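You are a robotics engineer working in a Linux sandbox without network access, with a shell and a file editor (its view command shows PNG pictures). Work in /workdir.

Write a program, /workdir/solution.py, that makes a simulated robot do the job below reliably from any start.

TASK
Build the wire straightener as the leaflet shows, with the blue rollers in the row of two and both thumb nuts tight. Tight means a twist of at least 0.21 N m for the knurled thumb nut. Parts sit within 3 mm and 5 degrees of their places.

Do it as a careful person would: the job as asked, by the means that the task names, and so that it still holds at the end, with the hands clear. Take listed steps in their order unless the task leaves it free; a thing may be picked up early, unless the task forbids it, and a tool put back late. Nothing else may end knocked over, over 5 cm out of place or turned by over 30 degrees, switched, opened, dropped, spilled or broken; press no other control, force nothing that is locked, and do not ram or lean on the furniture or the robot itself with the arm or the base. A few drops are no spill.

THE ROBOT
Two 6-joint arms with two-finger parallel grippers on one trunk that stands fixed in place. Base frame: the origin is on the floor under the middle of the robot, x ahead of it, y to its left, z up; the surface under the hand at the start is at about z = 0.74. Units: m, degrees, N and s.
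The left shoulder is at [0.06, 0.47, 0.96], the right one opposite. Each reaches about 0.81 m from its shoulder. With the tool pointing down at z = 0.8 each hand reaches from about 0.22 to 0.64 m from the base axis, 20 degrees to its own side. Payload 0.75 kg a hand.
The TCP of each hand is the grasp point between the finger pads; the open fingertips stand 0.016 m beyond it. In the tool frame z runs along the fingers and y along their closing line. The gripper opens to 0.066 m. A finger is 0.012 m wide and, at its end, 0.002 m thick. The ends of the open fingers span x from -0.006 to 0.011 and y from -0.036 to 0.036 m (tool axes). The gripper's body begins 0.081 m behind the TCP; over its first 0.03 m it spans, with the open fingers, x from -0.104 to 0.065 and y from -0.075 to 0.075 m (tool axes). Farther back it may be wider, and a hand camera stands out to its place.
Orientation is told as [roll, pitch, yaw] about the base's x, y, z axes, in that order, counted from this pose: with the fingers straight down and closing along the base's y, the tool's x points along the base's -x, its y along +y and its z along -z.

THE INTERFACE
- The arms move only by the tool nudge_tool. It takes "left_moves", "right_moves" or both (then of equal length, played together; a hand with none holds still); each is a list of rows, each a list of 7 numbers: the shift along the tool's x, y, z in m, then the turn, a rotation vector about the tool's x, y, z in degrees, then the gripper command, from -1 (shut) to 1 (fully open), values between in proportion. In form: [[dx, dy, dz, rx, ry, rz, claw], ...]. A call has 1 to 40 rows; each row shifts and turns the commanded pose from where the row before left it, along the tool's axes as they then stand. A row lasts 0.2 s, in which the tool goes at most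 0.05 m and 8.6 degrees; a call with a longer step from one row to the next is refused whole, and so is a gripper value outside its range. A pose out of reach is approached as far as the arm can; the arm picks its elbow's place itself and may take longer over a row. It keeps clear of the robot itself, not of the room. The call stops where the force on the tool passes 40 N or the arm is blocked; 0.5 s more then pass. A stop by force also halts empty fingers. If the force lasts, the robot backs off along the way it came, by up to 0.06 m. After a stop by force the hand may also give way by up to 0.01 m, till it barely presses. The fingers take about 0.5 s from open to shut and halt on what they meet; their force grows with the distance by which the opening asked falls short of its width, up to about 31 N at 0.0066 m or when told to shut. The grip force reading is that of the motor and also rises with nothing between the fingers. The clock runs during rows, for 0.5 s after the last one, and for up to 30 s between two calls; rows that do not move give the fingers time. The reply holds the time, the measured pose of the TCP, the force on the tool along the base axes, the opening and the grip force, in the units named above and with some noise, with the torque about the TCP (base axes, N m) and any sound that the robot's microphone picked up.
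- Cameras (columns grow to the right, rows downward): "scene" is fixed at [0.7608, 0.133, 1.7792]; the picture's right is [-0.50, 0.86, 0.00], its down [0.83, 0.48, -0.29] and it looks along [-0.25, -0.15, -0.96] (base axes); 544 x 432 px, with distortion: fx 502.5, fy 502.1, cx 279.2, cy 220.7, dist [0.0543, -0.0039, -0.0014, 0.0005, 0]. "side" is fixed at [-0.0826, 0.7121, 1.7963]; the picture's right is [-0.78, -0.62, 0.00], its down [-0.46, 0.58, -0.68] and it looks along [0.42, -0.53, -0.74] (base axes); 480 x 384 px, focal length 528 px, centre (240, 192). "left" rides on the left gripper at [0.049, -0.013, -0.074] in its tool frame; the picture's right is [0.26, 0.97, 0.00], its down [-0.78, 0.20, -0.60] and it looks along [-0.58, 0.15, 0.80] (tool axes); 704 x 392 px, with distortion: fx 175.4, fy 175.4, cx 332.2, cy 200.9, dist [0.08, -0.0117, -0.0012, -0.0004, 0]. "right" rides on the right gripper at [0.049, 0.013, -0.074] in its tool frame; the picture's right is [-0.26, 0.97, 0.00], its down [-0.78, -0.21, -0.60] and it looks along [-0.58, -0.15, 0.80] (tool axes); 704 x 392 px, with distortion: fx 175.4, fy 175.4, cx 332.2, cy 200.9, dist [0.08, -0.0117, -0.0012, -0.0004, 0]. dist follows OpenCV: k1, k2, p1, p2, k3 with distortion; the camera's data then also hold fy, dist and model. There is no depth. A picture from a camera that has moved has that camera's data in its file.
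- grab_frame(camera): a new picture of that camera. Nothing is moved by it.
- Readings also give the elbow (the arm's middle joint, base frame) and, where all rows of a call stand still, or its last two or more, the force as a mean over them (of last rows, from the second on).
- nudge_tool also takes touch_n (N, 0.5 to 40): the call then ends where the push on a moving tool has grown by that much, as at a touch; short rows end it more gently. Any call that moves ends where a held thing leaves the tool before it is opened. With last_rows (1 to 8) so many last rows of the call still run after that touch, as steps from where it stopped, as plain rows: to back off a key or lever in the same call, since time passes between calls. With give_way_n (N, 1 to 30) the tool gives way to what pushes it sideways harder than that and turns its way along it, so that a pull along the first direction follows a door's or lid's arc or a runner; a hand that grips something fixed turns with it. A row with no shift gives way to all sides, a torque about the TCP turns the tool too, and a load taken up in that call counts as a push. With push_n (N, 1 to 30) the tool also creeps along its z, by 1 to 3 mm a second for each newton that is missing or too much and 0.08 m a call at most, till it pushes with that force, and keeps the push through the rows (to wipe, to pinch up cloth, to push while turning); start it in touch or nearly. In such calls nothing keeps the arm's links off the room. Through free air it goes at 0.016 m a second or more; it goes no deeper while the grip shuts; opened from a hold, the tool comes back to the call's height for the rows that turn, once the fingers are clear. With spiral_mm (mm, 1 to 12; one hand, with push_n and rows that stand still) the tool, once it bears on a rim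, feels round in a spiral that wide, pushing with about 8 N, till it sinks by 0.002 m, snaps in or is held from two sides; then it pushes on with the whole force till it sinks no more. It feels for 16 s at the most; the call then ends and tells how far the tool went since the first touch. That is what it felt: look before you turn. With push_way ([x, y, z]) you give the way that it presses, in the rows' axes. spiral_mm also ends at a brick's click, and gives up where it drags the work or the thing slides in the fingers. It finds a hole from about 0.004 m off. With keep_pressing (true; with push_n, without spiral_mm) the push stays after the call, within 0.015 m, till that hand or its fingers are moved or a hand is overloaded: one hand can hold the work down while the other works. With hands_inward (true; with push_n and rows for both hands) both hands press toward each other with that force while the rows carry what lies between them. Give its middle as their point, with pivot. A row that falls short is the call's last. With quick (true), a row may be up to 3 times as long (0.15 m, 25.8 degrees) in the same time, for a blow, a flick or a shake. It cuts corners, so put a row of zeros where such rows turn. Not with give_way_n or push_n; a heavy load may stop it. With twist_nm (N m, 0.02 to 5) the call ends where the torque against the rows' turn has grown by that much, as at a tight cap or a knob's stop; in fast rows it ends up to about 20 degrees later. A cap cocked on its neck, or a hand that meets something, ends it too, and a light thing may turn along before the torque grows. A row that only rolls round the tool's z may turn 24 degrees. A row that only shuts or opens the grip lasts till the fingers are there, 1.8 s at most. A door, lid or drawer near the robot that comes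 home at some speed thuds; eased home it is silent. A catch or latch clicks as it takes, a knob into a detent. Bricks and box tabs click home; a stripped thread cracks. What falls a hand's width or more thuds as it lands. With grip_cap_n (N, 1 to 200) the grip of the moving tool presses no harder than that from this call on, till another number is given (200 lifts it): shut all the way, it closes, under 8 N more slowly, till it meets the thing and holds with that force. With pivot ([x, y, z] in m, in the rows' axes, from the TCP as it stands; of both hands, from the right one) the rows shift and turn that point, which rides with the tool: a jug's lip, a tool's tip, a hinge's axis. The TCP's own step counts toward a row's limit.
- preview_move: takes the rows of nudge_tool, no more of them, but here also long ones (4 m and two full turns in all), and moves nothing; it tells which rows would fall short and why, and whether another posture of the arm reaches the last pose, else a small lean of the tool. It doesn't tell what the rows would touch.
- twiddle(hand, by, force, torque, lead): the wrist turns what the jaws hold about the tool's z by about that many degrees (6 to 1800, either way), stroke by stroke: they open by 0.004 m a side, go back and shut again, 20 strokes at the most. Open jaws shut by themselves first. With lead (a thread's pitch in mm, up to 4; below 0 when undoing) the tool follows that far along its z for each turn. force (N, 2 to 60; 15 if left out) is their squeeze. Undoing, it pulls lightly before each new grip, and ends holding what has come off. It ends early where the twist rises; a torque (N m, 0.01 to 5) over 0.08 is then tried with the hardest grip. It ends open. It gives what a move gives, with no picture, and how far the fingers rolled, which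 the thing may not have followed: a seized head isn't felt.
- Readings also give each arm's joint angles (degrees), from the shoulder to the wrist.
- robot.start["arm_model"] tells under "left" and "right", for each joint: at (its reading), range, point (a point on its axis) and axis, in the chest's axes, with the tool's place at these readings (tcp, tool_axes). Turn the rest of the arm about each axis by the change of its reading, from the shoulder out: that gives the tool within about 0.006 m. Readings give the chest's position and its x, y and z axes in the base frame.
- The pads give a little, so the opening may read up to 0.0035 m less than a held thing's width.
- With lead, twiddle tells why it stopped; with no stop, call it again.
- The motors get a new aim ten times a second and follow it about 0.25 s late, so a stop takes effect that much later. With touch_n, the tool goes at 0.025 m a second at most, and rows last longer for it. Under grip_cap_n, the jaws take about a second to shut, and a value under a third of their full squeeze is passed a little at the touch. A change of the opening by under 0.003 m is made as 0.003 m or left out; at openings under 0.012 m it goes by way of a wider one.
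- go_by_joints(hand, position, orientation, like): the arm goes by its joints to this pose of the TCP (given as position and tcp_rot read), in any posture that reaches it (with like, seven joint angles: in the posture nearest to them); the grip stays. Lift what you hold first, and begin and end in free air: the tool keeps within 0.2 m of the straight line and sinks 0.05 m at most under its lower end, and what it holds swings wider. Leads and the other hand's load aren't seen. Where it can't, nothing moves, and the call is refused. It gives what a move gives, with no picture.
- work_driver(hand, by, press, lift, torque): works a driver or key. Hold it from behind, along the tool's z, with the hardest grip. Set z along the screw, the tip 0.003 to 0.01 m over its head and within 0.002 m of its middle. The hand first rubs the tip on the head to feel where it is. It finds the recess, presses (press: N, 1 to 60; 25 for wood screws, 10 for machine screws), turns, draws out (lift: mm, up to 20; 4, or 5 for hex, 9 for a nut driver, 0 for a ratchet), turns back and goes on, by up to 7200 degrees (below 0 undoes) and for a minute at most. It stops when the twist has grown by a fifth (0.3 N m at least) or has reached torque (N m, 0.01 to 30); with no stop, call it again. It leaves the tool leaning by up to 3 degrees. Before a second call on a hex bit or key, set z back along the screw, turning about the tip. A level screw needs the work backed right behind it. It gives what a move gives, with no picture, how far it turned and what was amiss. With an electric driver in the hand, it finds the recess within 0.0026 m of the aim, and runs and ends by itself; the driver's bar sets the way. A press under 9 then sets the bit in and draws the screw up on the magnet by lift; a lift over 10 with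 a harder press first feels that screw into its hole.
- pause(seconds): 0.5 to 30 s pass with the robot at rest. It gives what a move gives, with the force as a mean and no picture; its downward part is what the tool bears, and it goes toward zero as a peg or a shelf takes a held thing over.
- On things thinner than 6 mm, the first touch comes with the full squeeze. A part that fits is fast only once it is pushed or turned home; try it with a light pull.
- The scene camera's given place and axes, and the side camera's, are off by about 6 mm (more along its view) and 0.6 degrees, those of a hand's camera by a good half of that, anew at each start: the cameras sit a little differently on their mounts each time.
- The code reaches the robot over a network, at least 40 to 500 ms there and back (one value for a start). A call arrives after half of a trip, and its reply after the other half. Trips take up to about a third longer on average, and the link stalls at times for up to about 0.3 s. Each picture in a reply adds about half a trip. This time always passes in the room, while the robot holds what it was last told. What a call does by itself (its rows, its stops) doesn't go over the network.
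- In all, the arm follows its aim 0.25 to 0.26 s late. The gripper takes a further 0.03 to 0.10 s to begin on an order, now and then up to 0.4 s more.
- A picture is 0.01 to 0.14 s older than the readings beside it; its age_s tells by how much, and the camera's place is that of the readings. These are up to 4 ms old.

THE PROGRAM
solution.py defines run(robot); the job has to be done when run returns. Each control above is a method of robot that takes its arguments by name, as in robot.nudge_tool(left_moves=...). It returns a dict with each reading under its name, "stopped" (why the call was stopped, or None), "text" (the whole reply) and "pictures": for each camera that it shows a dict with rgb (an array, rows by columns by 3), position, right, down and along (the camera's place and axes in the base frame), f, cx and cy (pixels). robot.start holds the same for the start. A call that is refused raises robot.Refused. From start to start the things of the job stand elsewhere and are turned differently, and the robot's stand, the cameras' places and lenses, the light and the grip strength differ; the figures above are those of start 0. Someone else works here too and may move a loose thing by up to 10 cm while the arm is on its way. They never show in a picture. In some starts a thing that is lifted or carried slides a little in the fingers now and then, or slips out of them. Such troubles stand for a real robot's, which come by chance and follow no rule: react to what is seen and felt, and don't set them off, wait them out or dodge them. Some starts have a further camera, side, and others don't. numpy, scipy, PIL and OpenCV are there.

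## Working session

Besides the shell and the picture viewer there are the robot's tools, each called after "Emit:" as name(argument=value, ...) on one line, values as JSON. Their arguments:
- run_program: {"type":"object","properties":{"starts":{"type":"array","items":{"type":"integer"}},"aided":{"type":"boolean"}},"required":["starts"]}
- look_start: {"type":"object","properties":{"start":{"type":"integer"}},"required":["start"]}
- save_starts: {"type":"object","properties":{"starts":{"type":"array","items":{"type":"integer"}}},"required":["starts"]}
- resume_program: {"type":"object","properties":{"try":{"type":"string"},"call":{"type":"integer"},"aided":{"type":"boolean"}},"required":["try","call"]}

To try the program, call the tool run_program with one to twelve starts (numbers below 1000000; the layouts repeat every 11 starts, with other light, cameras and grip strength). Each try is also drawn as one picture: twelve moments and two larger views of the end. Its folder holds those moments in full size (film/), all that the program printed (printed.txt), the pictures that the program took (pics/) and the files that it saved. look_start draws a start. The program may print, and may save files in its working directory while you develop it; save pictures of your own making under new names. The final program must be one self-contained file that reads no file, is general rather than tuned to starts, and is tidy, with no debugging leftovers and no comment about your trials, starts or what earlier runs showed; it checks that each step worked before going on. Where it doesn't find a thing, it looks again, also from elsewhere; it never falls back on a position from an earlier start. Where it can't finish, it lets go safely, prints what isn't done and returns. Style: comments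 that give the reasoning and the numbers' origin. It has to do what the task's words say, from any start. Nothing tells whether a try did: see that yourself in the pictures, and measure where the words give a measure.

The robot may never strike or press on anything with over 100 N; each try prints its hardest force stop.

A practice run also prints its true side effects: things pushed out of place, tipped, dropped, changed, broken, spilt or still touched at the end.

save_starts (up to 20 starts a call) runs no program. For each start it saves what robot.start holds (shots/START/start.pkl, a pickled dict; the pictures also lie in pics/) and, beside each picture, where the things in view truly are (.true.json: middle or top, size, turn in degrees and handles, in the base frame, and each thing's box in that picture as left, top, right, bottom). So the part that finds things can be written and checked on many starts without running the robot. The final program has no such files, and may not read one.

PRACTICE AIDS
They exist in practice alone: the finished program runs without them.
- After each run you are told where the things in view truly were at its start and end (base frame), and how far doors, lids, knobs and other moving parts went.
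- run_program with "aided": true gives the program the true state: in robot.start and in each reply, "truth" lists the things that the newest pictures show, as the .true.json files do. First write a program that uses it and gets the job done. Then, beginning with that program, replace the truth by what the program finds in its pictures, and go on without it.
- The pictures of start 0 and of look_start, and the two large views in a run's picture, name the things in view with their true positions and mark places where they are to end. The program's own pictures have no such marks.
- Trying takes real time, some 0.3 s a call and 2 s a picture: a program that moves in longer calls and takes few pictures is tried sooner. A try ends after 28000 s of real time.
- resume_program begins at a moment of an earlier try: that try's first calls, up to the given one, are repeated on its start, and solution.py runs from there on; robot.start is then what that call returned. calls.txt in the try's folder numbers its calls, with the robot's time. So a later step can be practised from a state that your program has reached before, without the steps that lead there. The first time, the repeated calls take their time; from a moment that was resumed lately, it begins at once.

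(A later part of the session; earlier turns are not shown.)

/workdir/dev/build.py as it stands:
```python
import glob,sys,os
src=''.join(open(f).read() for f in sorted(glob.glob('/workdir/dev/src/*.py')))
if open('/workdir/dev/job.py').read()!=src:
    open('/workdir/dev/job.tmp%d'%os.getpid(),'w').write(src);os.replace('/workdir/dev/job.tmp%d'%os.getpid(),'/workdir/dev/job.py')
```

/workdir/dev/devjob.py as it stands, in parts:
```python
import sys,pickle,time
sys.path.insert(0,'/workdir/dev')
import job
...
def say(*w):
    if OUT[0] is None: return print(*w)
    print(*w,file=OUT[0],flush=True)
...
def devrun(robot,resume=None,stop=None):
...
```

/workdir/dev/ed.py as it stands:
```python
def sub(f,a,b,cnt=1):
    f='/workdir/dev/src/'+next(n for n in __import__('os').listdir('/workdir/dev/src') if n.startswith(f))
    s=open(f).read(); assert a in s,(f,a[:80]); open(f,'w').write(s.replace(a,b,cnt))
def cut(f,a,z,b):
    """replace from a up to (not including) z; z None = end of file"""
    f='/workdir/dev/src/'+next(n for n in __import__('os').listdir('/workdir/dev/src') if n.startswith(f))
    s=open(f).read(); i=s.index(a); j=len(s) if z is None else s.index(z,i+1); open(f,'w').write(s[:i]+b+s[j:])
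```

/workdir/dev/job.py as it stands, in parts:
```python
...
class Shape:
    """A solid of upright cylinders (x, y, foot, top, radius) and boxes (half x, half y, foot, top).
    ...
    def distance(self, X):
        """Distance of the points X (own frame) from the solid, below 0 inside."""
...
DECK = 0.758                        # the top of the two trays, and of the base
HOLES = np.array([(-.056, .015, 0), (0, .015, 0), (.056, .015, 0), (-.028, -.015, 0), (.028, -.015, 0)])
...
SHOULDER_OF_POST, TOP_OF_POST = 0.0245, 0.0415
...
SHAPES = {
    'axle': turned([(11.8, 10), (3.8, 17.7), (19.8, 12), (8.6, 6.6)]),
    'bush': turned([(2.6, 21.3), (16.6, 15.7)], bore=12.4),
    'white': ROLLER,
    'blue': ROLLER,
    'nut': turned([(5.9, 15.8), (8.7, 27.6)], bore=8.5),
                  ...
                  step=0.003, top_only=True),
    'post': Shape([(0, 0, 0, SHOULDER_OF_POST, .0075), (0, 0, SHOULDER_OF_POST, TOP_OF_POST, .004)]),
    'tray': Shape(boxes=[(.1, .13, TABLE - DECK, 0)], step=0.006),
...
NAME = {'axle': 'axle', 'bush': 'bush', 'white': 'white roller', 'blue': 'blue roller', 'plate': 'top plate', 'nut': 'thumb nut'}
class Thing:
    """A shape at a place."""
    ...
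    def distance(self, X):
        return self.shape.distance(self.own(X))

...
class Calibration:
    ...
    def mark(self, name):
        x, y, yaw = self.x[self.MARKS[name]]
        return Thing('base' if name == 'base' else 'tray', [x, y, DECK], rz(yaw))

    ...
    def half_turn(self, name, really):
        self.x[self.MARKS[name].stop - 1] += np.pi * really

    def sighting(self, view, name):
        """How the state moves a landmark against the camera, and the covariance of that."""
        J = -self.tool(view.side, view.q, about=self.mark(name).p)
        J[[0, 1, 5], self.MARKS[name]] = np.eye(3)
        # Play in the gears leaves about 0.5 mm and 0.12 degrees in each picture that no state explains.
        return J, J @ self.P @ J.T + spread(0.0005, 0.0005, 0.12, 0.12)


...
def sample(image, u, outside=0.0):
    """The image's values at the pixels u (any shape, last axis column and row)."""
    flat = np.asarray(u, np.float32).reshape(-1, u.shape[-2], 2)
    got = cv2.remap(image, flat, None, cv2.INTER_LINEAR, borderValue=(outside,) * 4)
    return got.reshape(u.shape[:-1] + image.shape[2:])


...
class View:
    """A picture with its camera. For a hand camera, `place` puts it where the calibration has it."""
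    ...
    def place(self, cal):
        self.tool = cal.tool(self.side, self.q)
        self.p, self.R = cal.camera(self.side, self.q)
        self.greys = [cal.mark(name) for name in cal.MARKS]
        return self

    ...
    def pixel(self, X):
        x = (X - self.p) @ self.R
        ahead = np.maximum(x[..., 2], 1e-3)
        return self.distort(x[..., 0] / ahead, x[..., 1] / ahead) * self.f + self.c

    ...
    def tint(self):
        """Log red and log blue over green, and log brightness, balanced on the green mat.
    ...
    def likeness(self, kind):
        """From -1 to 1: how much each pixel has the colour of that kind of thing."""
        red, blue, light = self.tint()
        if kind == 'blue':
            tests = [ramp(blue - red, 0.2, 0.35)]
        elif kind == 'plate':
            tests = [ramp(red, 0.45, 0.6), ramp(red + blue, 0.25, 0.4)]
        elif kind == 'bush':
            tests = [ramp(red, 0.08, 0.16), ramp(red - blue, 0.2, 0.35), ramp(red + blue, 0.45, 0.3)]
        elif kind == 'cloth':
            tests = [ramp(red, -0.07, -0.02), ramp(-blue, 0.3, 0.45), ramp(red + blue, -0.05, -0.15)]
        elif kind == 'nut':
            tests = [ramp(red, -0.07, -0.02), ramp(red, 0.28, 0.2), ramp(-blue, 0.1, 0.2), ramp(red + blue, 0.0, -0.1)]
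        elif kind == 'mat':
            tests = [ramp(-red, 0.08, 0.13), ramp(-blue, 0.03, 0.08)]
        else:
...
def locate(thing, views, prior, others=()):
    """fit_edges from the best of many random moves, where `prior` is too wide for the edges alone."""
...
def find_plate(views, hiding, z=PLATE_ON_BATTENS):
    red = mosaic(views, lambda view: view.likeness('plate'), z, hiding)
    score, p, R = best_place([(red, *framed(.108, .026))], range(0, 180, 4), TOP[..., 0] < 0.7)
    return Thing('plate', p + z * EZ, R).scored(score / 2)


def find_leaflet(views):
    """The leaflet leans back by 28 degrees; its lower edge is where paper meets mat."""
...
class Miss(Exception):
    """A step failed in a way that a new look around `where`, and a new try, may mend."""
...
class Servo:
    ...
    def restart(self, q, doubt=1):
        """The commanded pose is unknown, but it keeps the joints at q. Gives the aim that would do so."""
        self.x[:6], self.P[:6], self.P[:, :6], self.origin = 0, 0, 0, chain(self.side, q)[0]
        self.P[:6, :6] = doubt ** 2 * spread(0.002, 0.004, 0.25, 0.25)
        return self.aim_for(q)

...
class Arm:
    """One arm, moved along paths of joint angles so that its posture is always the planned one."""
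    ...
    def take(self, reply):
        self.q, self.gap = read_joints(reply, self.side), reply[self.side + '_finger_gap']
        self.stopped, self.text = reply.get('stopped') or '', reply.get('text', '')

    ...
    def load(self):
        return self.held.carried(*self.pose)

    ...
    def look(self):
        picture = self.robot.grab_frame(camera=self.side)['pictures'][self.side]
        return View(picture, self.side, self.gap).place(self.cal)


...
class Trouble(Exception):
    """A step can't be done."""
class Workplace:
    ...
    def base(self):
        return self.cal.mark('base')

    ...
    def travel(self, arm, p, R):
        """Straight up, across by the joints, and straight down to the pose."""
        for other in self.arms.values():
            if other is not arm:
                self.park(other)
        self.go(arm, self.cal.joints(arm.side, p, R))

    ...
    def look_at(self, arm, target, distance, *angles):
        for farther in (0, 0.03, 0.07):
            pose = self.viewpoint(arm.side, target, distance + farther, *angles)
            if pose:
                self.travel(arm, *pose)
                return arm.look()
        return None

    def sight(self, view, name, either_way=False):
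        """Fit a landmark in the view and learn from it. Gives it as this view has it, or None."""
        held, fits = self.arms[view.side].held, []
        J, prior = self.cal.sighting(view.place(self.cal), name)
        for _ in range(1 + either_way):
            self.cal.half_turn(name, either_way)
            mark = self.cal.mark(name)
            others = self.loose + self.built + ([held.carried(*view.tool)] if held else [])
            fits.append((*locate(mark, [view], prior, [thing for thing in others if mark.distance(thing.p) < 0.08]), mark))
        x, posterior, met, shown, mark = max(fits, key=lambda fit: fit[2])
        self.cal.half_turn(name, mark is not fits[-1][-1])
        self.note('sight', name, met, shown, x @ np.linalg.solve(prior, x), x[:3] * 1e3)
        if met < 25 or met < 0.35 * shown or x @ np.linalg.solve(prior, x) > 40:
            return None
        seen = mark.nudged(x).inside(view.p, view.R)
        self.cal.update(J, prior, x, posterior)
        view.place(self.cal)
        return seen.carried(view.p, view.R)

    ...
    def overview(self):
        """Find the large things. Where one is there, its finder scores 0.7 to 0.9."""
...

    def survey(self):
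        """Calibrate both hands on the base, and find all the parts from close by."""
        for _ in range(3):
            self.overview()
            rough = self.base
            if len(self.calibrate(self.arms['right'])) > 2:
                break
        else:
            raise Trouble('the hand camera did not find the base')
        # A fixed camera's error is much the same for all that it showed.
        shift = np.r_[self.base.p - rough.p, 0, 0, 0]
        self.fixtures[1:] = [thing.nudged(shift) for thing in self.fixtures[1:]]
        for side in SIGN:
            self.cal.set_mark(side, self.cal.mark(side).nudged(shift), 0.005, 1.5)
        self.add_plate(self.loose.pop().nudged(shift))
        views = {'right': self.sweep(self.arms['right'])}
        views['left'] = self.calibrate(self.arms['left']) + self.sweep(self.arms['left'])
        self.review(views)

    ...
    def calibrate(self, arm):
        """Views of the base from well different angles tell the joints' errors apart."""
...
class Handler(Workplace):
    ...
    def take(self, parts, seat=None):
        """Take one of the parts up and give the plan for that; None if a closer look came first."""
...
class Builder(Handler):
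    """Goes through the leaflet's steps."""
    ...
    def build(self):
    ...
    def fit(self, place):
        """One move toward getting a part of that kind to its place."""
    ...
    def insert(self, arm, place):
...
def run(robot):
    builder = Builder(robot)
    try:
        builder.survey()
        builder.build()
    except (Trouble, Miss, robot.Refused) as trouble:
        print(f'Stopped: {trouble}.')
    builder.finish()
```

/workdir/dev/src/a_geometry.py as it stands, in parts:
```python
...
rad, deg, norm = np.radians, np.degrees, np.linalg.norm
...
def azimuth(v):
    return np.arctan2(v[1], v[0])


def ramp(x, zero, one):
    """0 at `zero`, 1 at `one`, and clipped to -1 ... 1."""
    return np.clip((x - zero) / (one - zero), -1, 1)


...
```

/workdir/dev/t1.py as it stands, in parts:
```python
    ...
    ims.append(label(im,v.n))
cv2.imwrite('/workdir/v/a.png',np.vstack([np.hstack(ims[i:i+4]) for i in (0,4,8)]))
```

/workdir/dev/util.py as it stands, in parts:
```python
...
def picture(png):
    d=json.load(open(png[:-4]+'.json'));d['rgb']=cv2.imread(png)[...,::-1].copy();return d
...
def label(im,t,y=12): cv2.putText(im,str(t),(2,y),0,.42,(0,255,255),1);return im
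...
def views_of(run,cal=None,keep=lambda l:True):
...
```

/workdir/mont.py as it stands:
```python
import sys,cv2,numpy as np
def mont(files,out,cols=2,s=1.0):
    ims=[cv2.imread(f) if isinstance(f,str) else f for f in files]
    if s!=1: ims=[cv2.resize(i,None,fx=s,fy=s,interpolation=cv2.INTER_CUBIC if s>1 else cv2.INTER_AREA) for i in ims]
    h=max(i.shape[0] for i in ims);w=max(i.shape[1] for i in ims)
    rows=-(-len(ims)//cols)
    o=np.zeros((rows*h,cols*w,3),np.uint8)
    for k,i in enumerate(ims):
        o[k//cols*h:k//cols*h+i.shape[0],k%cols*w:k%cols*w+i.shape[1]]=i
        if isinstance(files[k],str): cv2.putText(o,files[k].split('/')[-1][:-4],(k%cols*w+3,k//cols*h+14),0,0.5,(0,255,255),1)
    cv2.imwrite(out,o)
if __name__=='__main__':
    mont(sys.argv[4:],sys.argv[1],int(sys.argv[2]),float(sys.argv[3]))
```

```bash
cd /workdir/dev; python3 - <<'E'
from ed import *
sub('i_',"""    try:
        builder.survey()
""","""    try:
        builder.survey()
""")
sub('g_','''    def survey(self):
        """Calibrate both hands on the base, and find all the parts from close by."""
        for _ in range(3):
            self.overview()
            rough = self.base
            if len(self.calibrate(self.arms['right'])) > 2:
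                break
        else:
            raise Trouble('the hand camera did not find the base')
''','''    def survey(self):
        """Calibrate both hands on the base, and find all the parts from close by."""
        for _ in range(3):
            self.overview()
            rough = self.base
            if len(self.calibrate(self.arms['right'])) > 2:
                break
        else:
            raise Trouble('the hand camera did not find the base')
''')
sub('g_','''            if pose:
                self.travel(arm, *pose)
                return arm.look()
        return None
''','''            if pose:
                try:
                    self.travel(arm, *pose)
                except Miss:            # a picture from wherever the arm has got to serves as well
                    if arm.lost:
                        raise
                return arm.look()
        return None
''') if False else None
E
cat >> devjob.py <<'E'
def chaos(seed,P=dict(axle=.15,bush=.15,white=.22,blue=.27,plate=.4,nut=.25)):
    """Practice only: let parts fall on the way to their seats."""
    rng=np.random.default_rng(seed);_line_up=Builder.line_up;_send=Arm.send;state=dict(on=None,n={})
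    def line_up(self,arm,place):
        k=arm.held.kind
        if rng.random()<P[k]*.6**state['n'].get(k,0) and arm.load.distance(self.base.p)>.06: state['on']=arm
        try: return _line_up(self,arm,place)
        finally: state['on']=None
    def send(self,rows,**o):
        if state['on'] is not self or len(rows)<8: return _send(self,rows,**o)
        state['on']=None;k=int(rng.integers(4,min(len(rows),37)));kind=self.held.kind;state['n'][kind]=state['n'].get(kind,0)+1
        rows=[list(r) for r in rows[:k+3]];opened=(self.gap+.008)/.033-1
        for r in rows[k:]: r[6]=min(opened,1)
        self.take(self.robot.nudge_tool(**{self.side+'_moves':rows}));self.aim=self.servo.restart(self.q)
        lost,self.held=self.load,None;say('   CHAOS',self.robot.n,kind,k,lost.p*1e3)
        raise Miss(f'the {NAME[kind]} slipped out of the fingers',lost.p)
    Builder.line_up=line_up;Arm.send=send
E
cat > /workdir/solution.py <<'E'
import sys
sys.path.insert(0,'/workdir/dev/frozen')
from devjob import *
def run(robot):
    chaos(int(abs(robot.start['pictures']['scene']['position'][0])*1e6)%100000)
    devrun(robot)
E
python3 build.py; mkdir -p frozen; cp job.py frozen/; sed 's#/workdir/dev#/workdir/dev/frozen#' devjob.py > frozen/devjob.py; cp -r src /tmp/src_026; cd /workdir; python3 -c "
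import solution,job;print(job.__file__)"; grep -n "slipped\|MISS" /workdir/runs/024_*/notes.txt | cut -c15-150
```

```text
/workdir/dev/frozen/job.py
024_start33/notes.txt:391:611 t1231 MISS the thumb nut was not between the fingers [461.7 -63.5 799.1]
024_start34/notes.txt:250:344 t601 MISS the axle is not on its seat [ 394.9 -114.   768.5]
024_start34/notes.txt:755:1115 t1778 MISS the bush slipped out of the fingers [463.6  47.8 824.5]
024_start34/notes.txt:883:1431 t2270 MISS the white roller did not go on [ 355.4 -102.7  773.1]
024_start35/notes.txt:427:607 t1145 MISS the top plate lies badly in the fingers [ 346.4 -111.3  785.5]
024_start38/notes.txt:225:250 t528 MISS the axle is out of reach [573.1  31.9 747.4]
024_start38/notes.txt:243:289 t604 MISS the axle slipped out of the fingers [268.1  71.7 832.3]
024_start38/notes.txt:353:493 t1016 MISS the bush slipped out of the fingers [339.8 221.6 763.1]
024_start38/notes.txt:443:652 t1322 MISS the top plate slipped out of the fingers [ 657.9 -375.7  821.2]
024_start39/notes.txt:308:392 t668 MISS the bush has slid in the fingers [369.3 -54.8 772. ]
024_start40/notes.txt:243:274 t586 MISS the axle slipped out of the fingers [333.7 232.3 828.2]
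024_start40/notes.txt:403:547 t1122 MISS the top plate slipped out of the fingers [ 449.3 -141.1  817.1]
```

View /workdir/runs/025_start48/film.png

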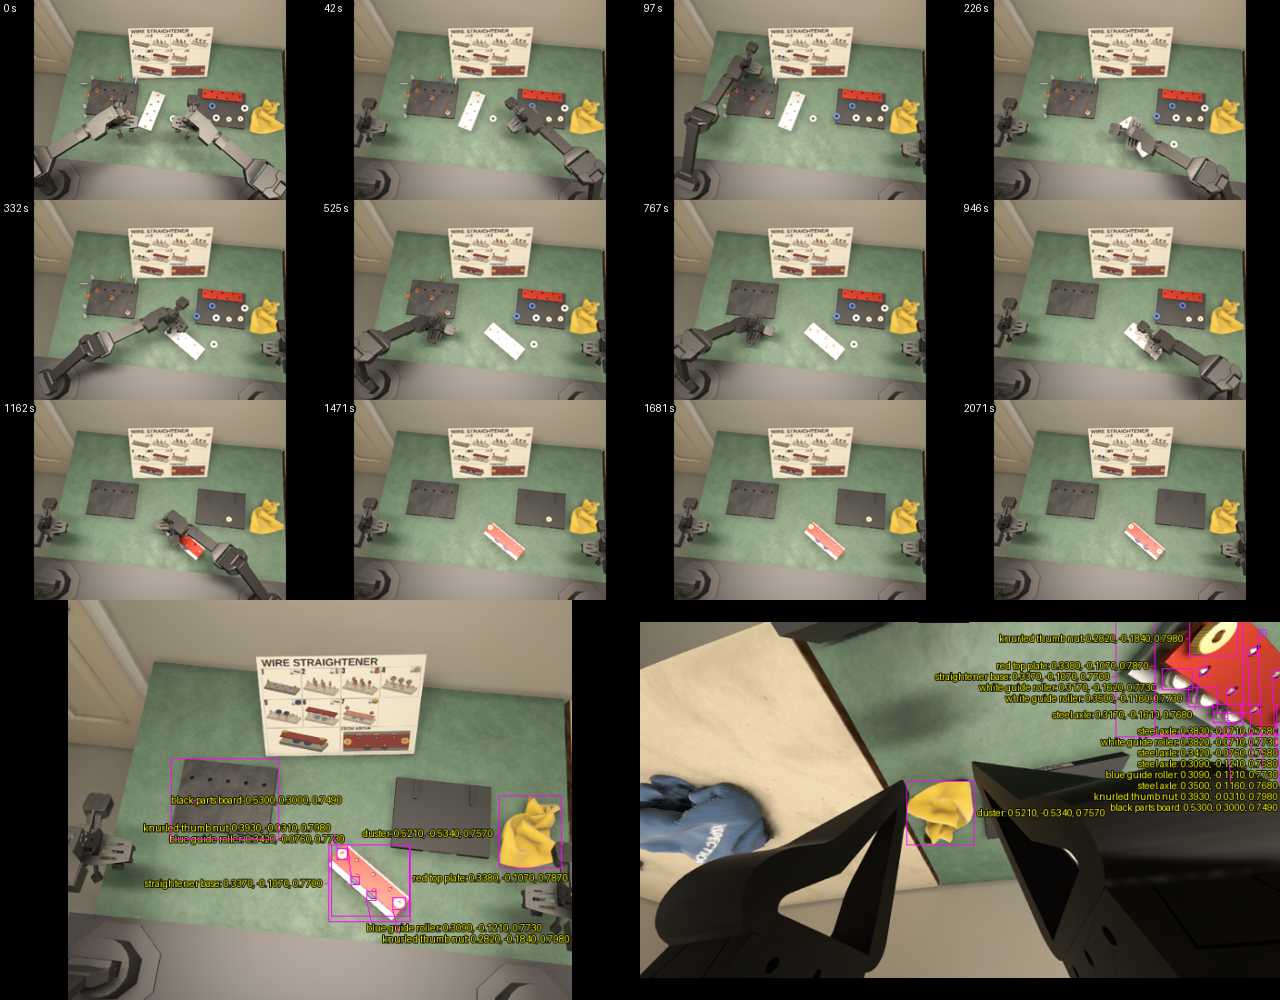

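```bash
cd /workdir/runs/025_start48; ls pics | grep -v json | grep 'scene\|side' | tr '\n' ' '; ls pics | grep png | wc -l; grep -n grab calls.txt | awk '{print NR": "$0}' | awk -F'[ :]+' '$4>1250{printf "%s@%s ",$1,$4}'
```

```text
000_scene.png 000_side.png 004_scene.png 1011_scene.png 1012_side.png 138_scene.png 191_scene.png 829_scene.png 830_side.png 927_scene.png 928_side.png 297
157@1313.1 158@1315.7 159@1317.7 160@1319.7 161@1323.9 162@1324.3 163@1328.5 164@1330.7 165@1338.7 166@1340.7 167@1342.7 168@1344.9 169@1346.9 170@1348.9 171@1351.3 172@1353.4 173@1355.8 174@1358.0 175@1360.2 176@1362.2 177@1369.5 178@1371.5 179@1373.5 180@1375.5 181@1377.5 182@1379.6 183@1381.8 184@1383.8 185@1386.1 186@1388.3 187@1390.5 188@1392.5 189@1397.1 190@1399.3 191@1401.9 192@1404.5 193@1407.4 194@1411.8 195@1414.8 196@1425.0 197@1427.7 198@1430.7 199@1435.1 200@1438.6 201@1447.3 202@1449.5 203@1451.8 204@1460.6 205@1471.1 206@1471.5 207@1476.1 208@1478.2 209@1480.2 210@1482.3 211@1484.5 212@1486.6 213@1488.8 214@1490.8 215@1493.0 216@1495.5 217@1497.7 218@1499.7 219@1507.0 220@1509.0 221@1511.0 222@1513.2 223@1515.2 224@1517.2 225@1519.4 226@1521.7 227@1523.9 228@1526.1 229@1528.4 230@1530.4 231@1535.0 232@1537.4 233@1540.2 234@1542.8 235@1545.7 236@1550.2 237@1553.2 238@1563.5 239@1566.1 240@1569.1 241@1573.5 242@1577.0 243@1581.8 244@1594.5 245@1594.9 246@1599.6 247@1601.6 248@1603.6 249@1605.8 250@1607.8 251@1609.8 252@1612.1 253@1614.1 254@1616.3 255@1618.5 256@1620.8 257@1622.8 258@1630.1 259@1632.1 260@1634.1 261@1636.3 262@1638.3 263@1640.3 264@1642.5 265@1644.6 266@1646.8 267@1649.0 268@1651.3 269@1653.4 270@1658.1 271@1660.3 272@1662.9 273@1665.5 274@1668.3 275@1672.8 276@1675.8 277@1686.3 278@1688.9 279@1691.9 280@1696.4 281@1699.8 282@1709.2 283@1784.0 284@1787.5 285@1790.3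 286@1793.1 287@1796.7 288@1809.0 289@1829.3 290@1834.7 291@2002.8 292@2005.5 293@2067.0 
```

```bash
cd /workdir/runs/025_start48; ls pics | grep png | sort -n | awk -F_ '$1>735 && $1<835' | tr '\n' ' '; ls pics | grep png | sort -n | awk -F_ '$1>880 && $1<930' | tr '\n' ' ';  cd /workdir/dev; cat > t5.py <<'E'
from util import *
P='/workdir/runs/025_start48/pics/'
F=sorted((f for f in os.listdir(P) if f.endswith('png')),key=lambda f:int(f.split('_')[0]))
i=F.index('829_scene.png');j=F.index('927_scene.png')
ims=[]
for f in F[i-4:i+2]+F[j-4:j-1]:
    im=cv2.imread(P+f)
    im=im[:290,130:580] if 'right' in f or 'left' in f else cv2.resize(im[100:390,50:500],(450,290))
    ims.append(label(im.copy(),f))
cv2.imwrite('/workdir/v/a.png',np.vstack([np.hstack(ims[k:k+3]) for k in (0,3,6)]))
for f in ('829_scene.png','830_side.png','927_scene.png','1011_scene.png'):
    v=View(picture(P+f));t=find_plate([v],[],DECK+.03);print(f,t.score,t.p*1e3,deg(azimuth(t.R[:,0])))
E
python3 t5.py
```

```text
821_right.png 823_right.png 825_right.png 827_right.png 829_scene.png 830_side.png 832_right.png 834_right.png 882_right.png 884_right.png 887_right.png 889_right.png 891_right.png 893_right.png 895_right.png 897_right.png 899_right.png 902_left.png 904_left.png 906_left.png 908_left.png 910_left.png 913_right.png 915_right.png 917_right.png 920_left.png 927_scene.png 928_side.png 829_scene.png 0.30928427 [697. -48. 788.] 104.0
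830_side.png 0.31083012 [367. -66. 788.] 59.99999999999999
927_scene.png 0.30842873 [697. -48. 788.] 104.0
1011_scene.png 0.30902988 [697. -48. 788.] 104.0
```

View /workdir/v/a.png

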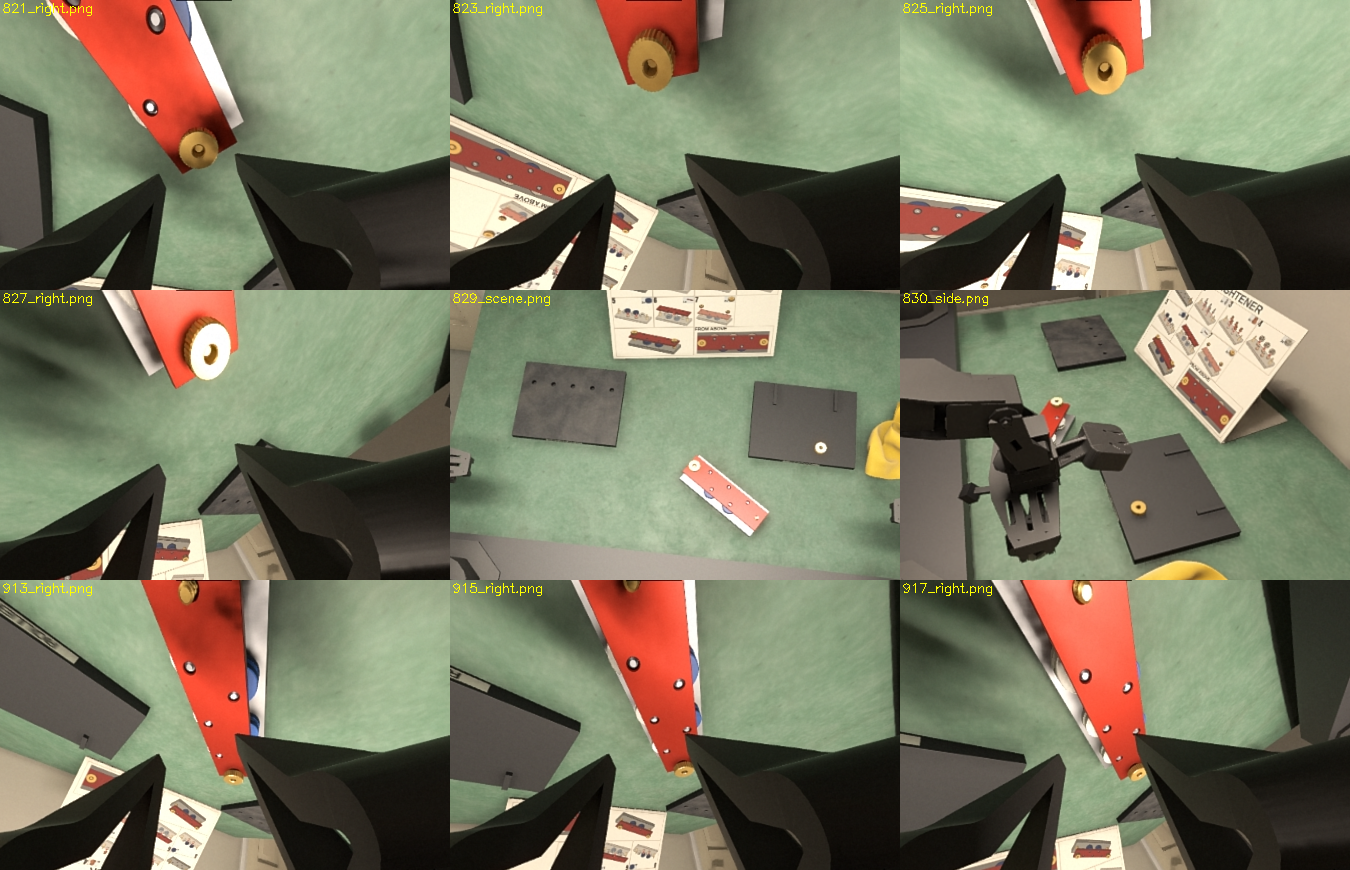

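```bash
cd /workdir/dev; python3 - <<'E'
from ed import *
sub('b_',"""    'post': Shape([(0, 0, 0, SH""","""    'cover': Shape(boxes=[(.108, .026, SHOULDER_OF_POST, SHOULDER_OF_POST + .006)], step=0.003,      # the plate, in the base's frame
                   holes=[(x, y, SHOULDER_OF_POST, SHOULDER_OF_POST + .006, .005) for x, y, _ in HOLES]),
    'post': Shape([(0, 0, 0, SH""")
E
cat > t5.py <<'E'
from util import *
P='/workdir/runs/025_start48/pics/'
v=View(picture(P+'829_scene.png'))
for X in ([.338,-.107,.79],[.32,-.13,.79],[.37,-.075,.79]):
    print([float(sample(np.float32(c),v.pixel(np.array([X])))[0].round(2)) for c in v.tint()])
for s in (33,36,38,39,40,42,43):
    run=f'024_start{s}'
    w=load(f'/workdir/runs/{run}/end.pkl')
    ns=sorted(int(os.path.basename(f)[2:-4]) for f in glob.glob(f'/workdir/runs/{run}/cp*.pkl'))
    n0=next(n for n in ns if load(f'/workdir/runs/{run}/cp{n}.pkl').covered)
    rows=[]
    for v in views_of(run,keep=lambda l:l['n']>n0 and not l['held']):
        cal=w.cal;v.place(cal);J,prior=cal.sighting(v,'base');mark=w.base
        a=locate(mark,[v],prior,w.built);b=locate(Thing('base',mark.p,mark.R,SHAPES['cover']),[v],prior,[t for t in w.built if t.kind=='nut'])
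        if b[3]>20: rows.append('%d/%d %d/%d d%.1f'%(*a[2:],*b[2:],norm(a[0][:3]-b[0][:3])*1e3))
    print(s,' | '.join(rows))
E
python3 t5.py
```

```text
[0.3499999940395355, -0.03999999910593033, 0.15000000596046448]
[0.3400000035762787, -0.05000000074505806, 0.3100000023841858]
[0.15000000596046448, -0.009999999776482582, 0.4300000071525574]
33 14/84 37/287 d0.6 | 0/70 18/156 d0.6 | 34/38 45/54 d0.8 | 38/42 47/49 d1.0 | 39/40 172/228 d1.0 | 38/38 144/180 d1.4 | 17/22 42/56 d2.1 | 65/72 102/128 d2.2 | 22/22 39/46 d0.6 | 0/0 35/38 d1.0 | 0/0 60/67 d1.7 | 36/37 148/229 d1.2 | 38/38 150/207 d0.9 | 40/41 143/239 d1.3 | 47/49 136/199 d1.4 | 54/58 128/193 d1.3 | 36/36 158/264 d1.1 | 43/49 141/195 d1.5 | 67/91 168/202 d0.7 | 97/106 146/171 d1.4 | 41/42 222/291 d2.2 | 50/56 172/193 d1.6 | 105/111 161/198 d1.4 | 1/1 61/77 d1.3 | 2/2 58/67 d1.5 | 13/25 72/98 d1.9 | 32/32 107/149 d1.4 | 74/77 109/133 d1.2 | 80/82 161/280 d0.6 | 94/103 192/233 d1.4 | 39/39 161/194 d1.2 | 33/33 118/153 d1.5
36 115/128 180/224 d0.4 | 37/41 167/192 d1.4 | 49/52 213/248 d1.6 | 71/75 134/142 d2.8 | 94/97 123/165 d1.7 | 81/83 151/214 d0.8 | 35/40 167/186 d1.4 | 76/78 233/282 d1.7
38 86/100 157/177 d2.7 | 23/56 81/88 d4.0 | 54/56 77/81 d1.1 | 18/23 32/34 d1.5 | 16/22 33/34 d1.9 | 14/15 42/45 d1.6 | 78/80 149/187 d1.4 | 49/50 138/184 d1.3 | 66/87 148/188 d0.7 | 54/57 134/191 d1.2 | 106/111 131/171 d0.5 | 99/105 136/161 d0.9 | 6/7 254/291 d2.2 | 42/43 178/242 d1.6 | 30/32 195/262 d1.1 | 47/49 133/185 d1.5 | 45/46 106/162 d1.4 | 54/57 125/195 d1.2 | 20/21 31/33 d1.4 | 21/23 43/45 d1.6 | 14/15 39/44 d1.6 | 40/41 168/199 d1.8 | 82/85 116/160 d2.2 | 118/130 187/243 d1.7 | 55/56 76/83 d0.9 | 55/57 73/84 d0.7
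39 81/111 122/151 d0.4 | 59/61 86/90 d1.5 | 63/64 123/127 d1.7 | 60/61 89/93 d1.7 | 72/113 182/223 d1.8 | 97/98 128/160 d2.0 | 47/58 86/88 d1.5 | 57/62 119/122 d1.4
40 64/66 194/282 d1.0 | 38/38 150/193 d1.6 | 30/31 120/146 d1.8 | 68/71 109/123 d1.0 | 80/82 191/269 d1.1 | 90/102 188/233 d1.6 | 39/39 148/199 d1.8 | 30/31 119/146 d2.0
42 67/109 121/152 d1.0 | 56/59 80/91 d1.0 | 29/30 118/125 d0.8 | 59/60 80/93 d0.5 | 84/99 159/220 d2.4 | 49/50 133/164 d1.3 | 55/61 79/91 d0.8 | 30/31 120/126 d0.9
43 113/117 145/155 d0.7 | 62/64 85/88 d1.5 | 58/65 87/91 d1.2 | 37/38 152/175 d2.3 | 78/97 159/212 d1.2 | 131/159 201/245 d1.1 | 54/59 88/90 d1.5 | 61/68 90/92 d1.3
```

```bash
cd /workdir/dev; python3 - <<'E'
from ed import *
sub('d_',"""            tests = [ramp(red, 0.45, 0.6), ramp(red + blue, 0.25, 0.4)]
""","""            glare = 0.25 * (self.rgb[..., 0] > 235)                   # there the red is cut off
            tests = [ramp(red + glare, 0.45, 0.6), ramp(red + blue + glare / 2, 0.25, 0.4)]
""")
sub('g_',"""            fits.append((*locate(mark, [view], prior, [thing for thing in others if mark.distance(thing.p) < 0.08]), mark))
        x, posterior, met, shown, mark = max(fits, key=lambda fit: fit[2])
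        self.cal.half_turn(name, mark is not fits[-1][-1])
""","""            others = [thing for thing in others if mark.distance(thing.p) < 0.08]
            fits.append((*locate(mark, [view], prior, others), mark))
        x, posterior, met, shown, mark = max(fits, key=lambda fit: fit[2])
        self.cal.half_turn(name, mark is not fits[-1][-1])
        if name == 'base' and self.covered and met < 25:
            # Where the plate hides the base it stands in for it, though it has 1 mm of play on the studs.
            cover = Thing('base', mark.p, mark.R, SHAPES['cover'])
            x, posterior, met, shown = locate(cover, [view], prior, [thing for thing in others if thing.kind == 'nut'])
""")
E
cat > t5.py <<'E'
from util import *
P='/workdir/runs/025_start48/pics/'
for f in ('829_scene.png','830_side.png','927_scene.png','1011_scene.png'):
    v=View(picture(P+f));t=find_plate([v],[find_leaflet([v])],DECK+.03);print(f,t.score,t.p*1e3,deg(azimuth(t.R[:,0])))
for d in sorted(glob.glob('/workdir/runs/02[45]_*')):
    out=[]
    for f in sorted(glob.glob(d+'/pics/*_scene.png')):
        if os.path.basename(f).startswith('000'): continue
        v=View(picture(f));t=find_plate([v],[find_leaflet([v])]);out.append('%.2f (%.0f,%.0f)'%(t.score,*t.p[:2]*1e3))
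    print(d[-7:],out)
E
python3 t5.py
```

```text
829_scene.png 0.73241127 [328. -93. 788.] 56.0
830_side.png 0.31211776 [367. -66. 788.] 59.99999999999999
927_scene.png 0.73377085 [328. -93. 788.] 56.0
1011_scene.png 0.7202408 [328. -96. 788.] 56.0
start33 ['0.87 (586,-318)', '0.87 (586,-318)', '0.75 (361,-42)']
start34 ['0.90 (595,-318)', '0.90 (595,-318)', '0.90 (595,-318)', '0.90 (595,-318)', '0.90 (595,-318)']
start35 ['0.89 (589,-222)', '0.89 (589,-222)', '0.89 (589,-222)', '0.89 (589,-222)']
start36 ['0.85 (592,-324)', '0.85 (592,-324)', '0.85 (592,-324)', '0.85 (592,-324)']
start37 ['0.88 (601,-294)', '0.88 (601,-294)', '0.88 (601,-294)']
start38 ['0.86 (667,-393)', '0.86 (667,-393)', '0.86 (664,-390)', '0.75 (394,-126)']
start39 ['0.91 (592,-222)', '0.91 (592,-222)', '0.91 (592,-222)']
start40 ['0.87 (601,-330)', '0.87 (601,-330)', '0.87 (601,-330)', '0.88 (487,-189)']
start42 ['0.89 (610,-216)', '0.89 (610,-216)', '0.89 (610,-216)']
start43 ['0.90 (601,-324)', '0.90 (601,-324)']
start46 ['0.91 (589,-204)', '0.91 (589,-204)', '0.91 (589,-204)']
start48 ['0.89 (592,-276)', '0.73 (334,-96)', '0.89 (592,-276)', '0.89 (592,-276)', '0.75 (331,-96)', '0.75 (331,-96)']
```

```bash
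cd /workdir/dev; cat > freeze.sh <<'E'
cd /workdir/dev; python3 build.py; python3 make.py; cp job.py frozen/; sed 's#/workdir/dev#/workdir/dev/frozen#' devjob.py > frozen/devjob.py; rm -rf /tmp/src_$1; cp -r src /tmp/src_$1; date
E
sh freeze.sh 026; cat /workdir/solution.py; df -h /workdir | tail -1
```

```text
once only: []
undefined: set()
2197 lines; over 130 columns: 11
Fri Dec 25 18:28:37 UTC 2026
import sys
sys.path.insert(0,'/workdir/dev/frozen')
from devjob import *
def run(robot):
    chaos(int(abs(robot.start['pictures']['scene']['position'][0])*1e6)%100000)
    devrun(robot)
/dev/vda        252G  3.5G   78G   5% /
```

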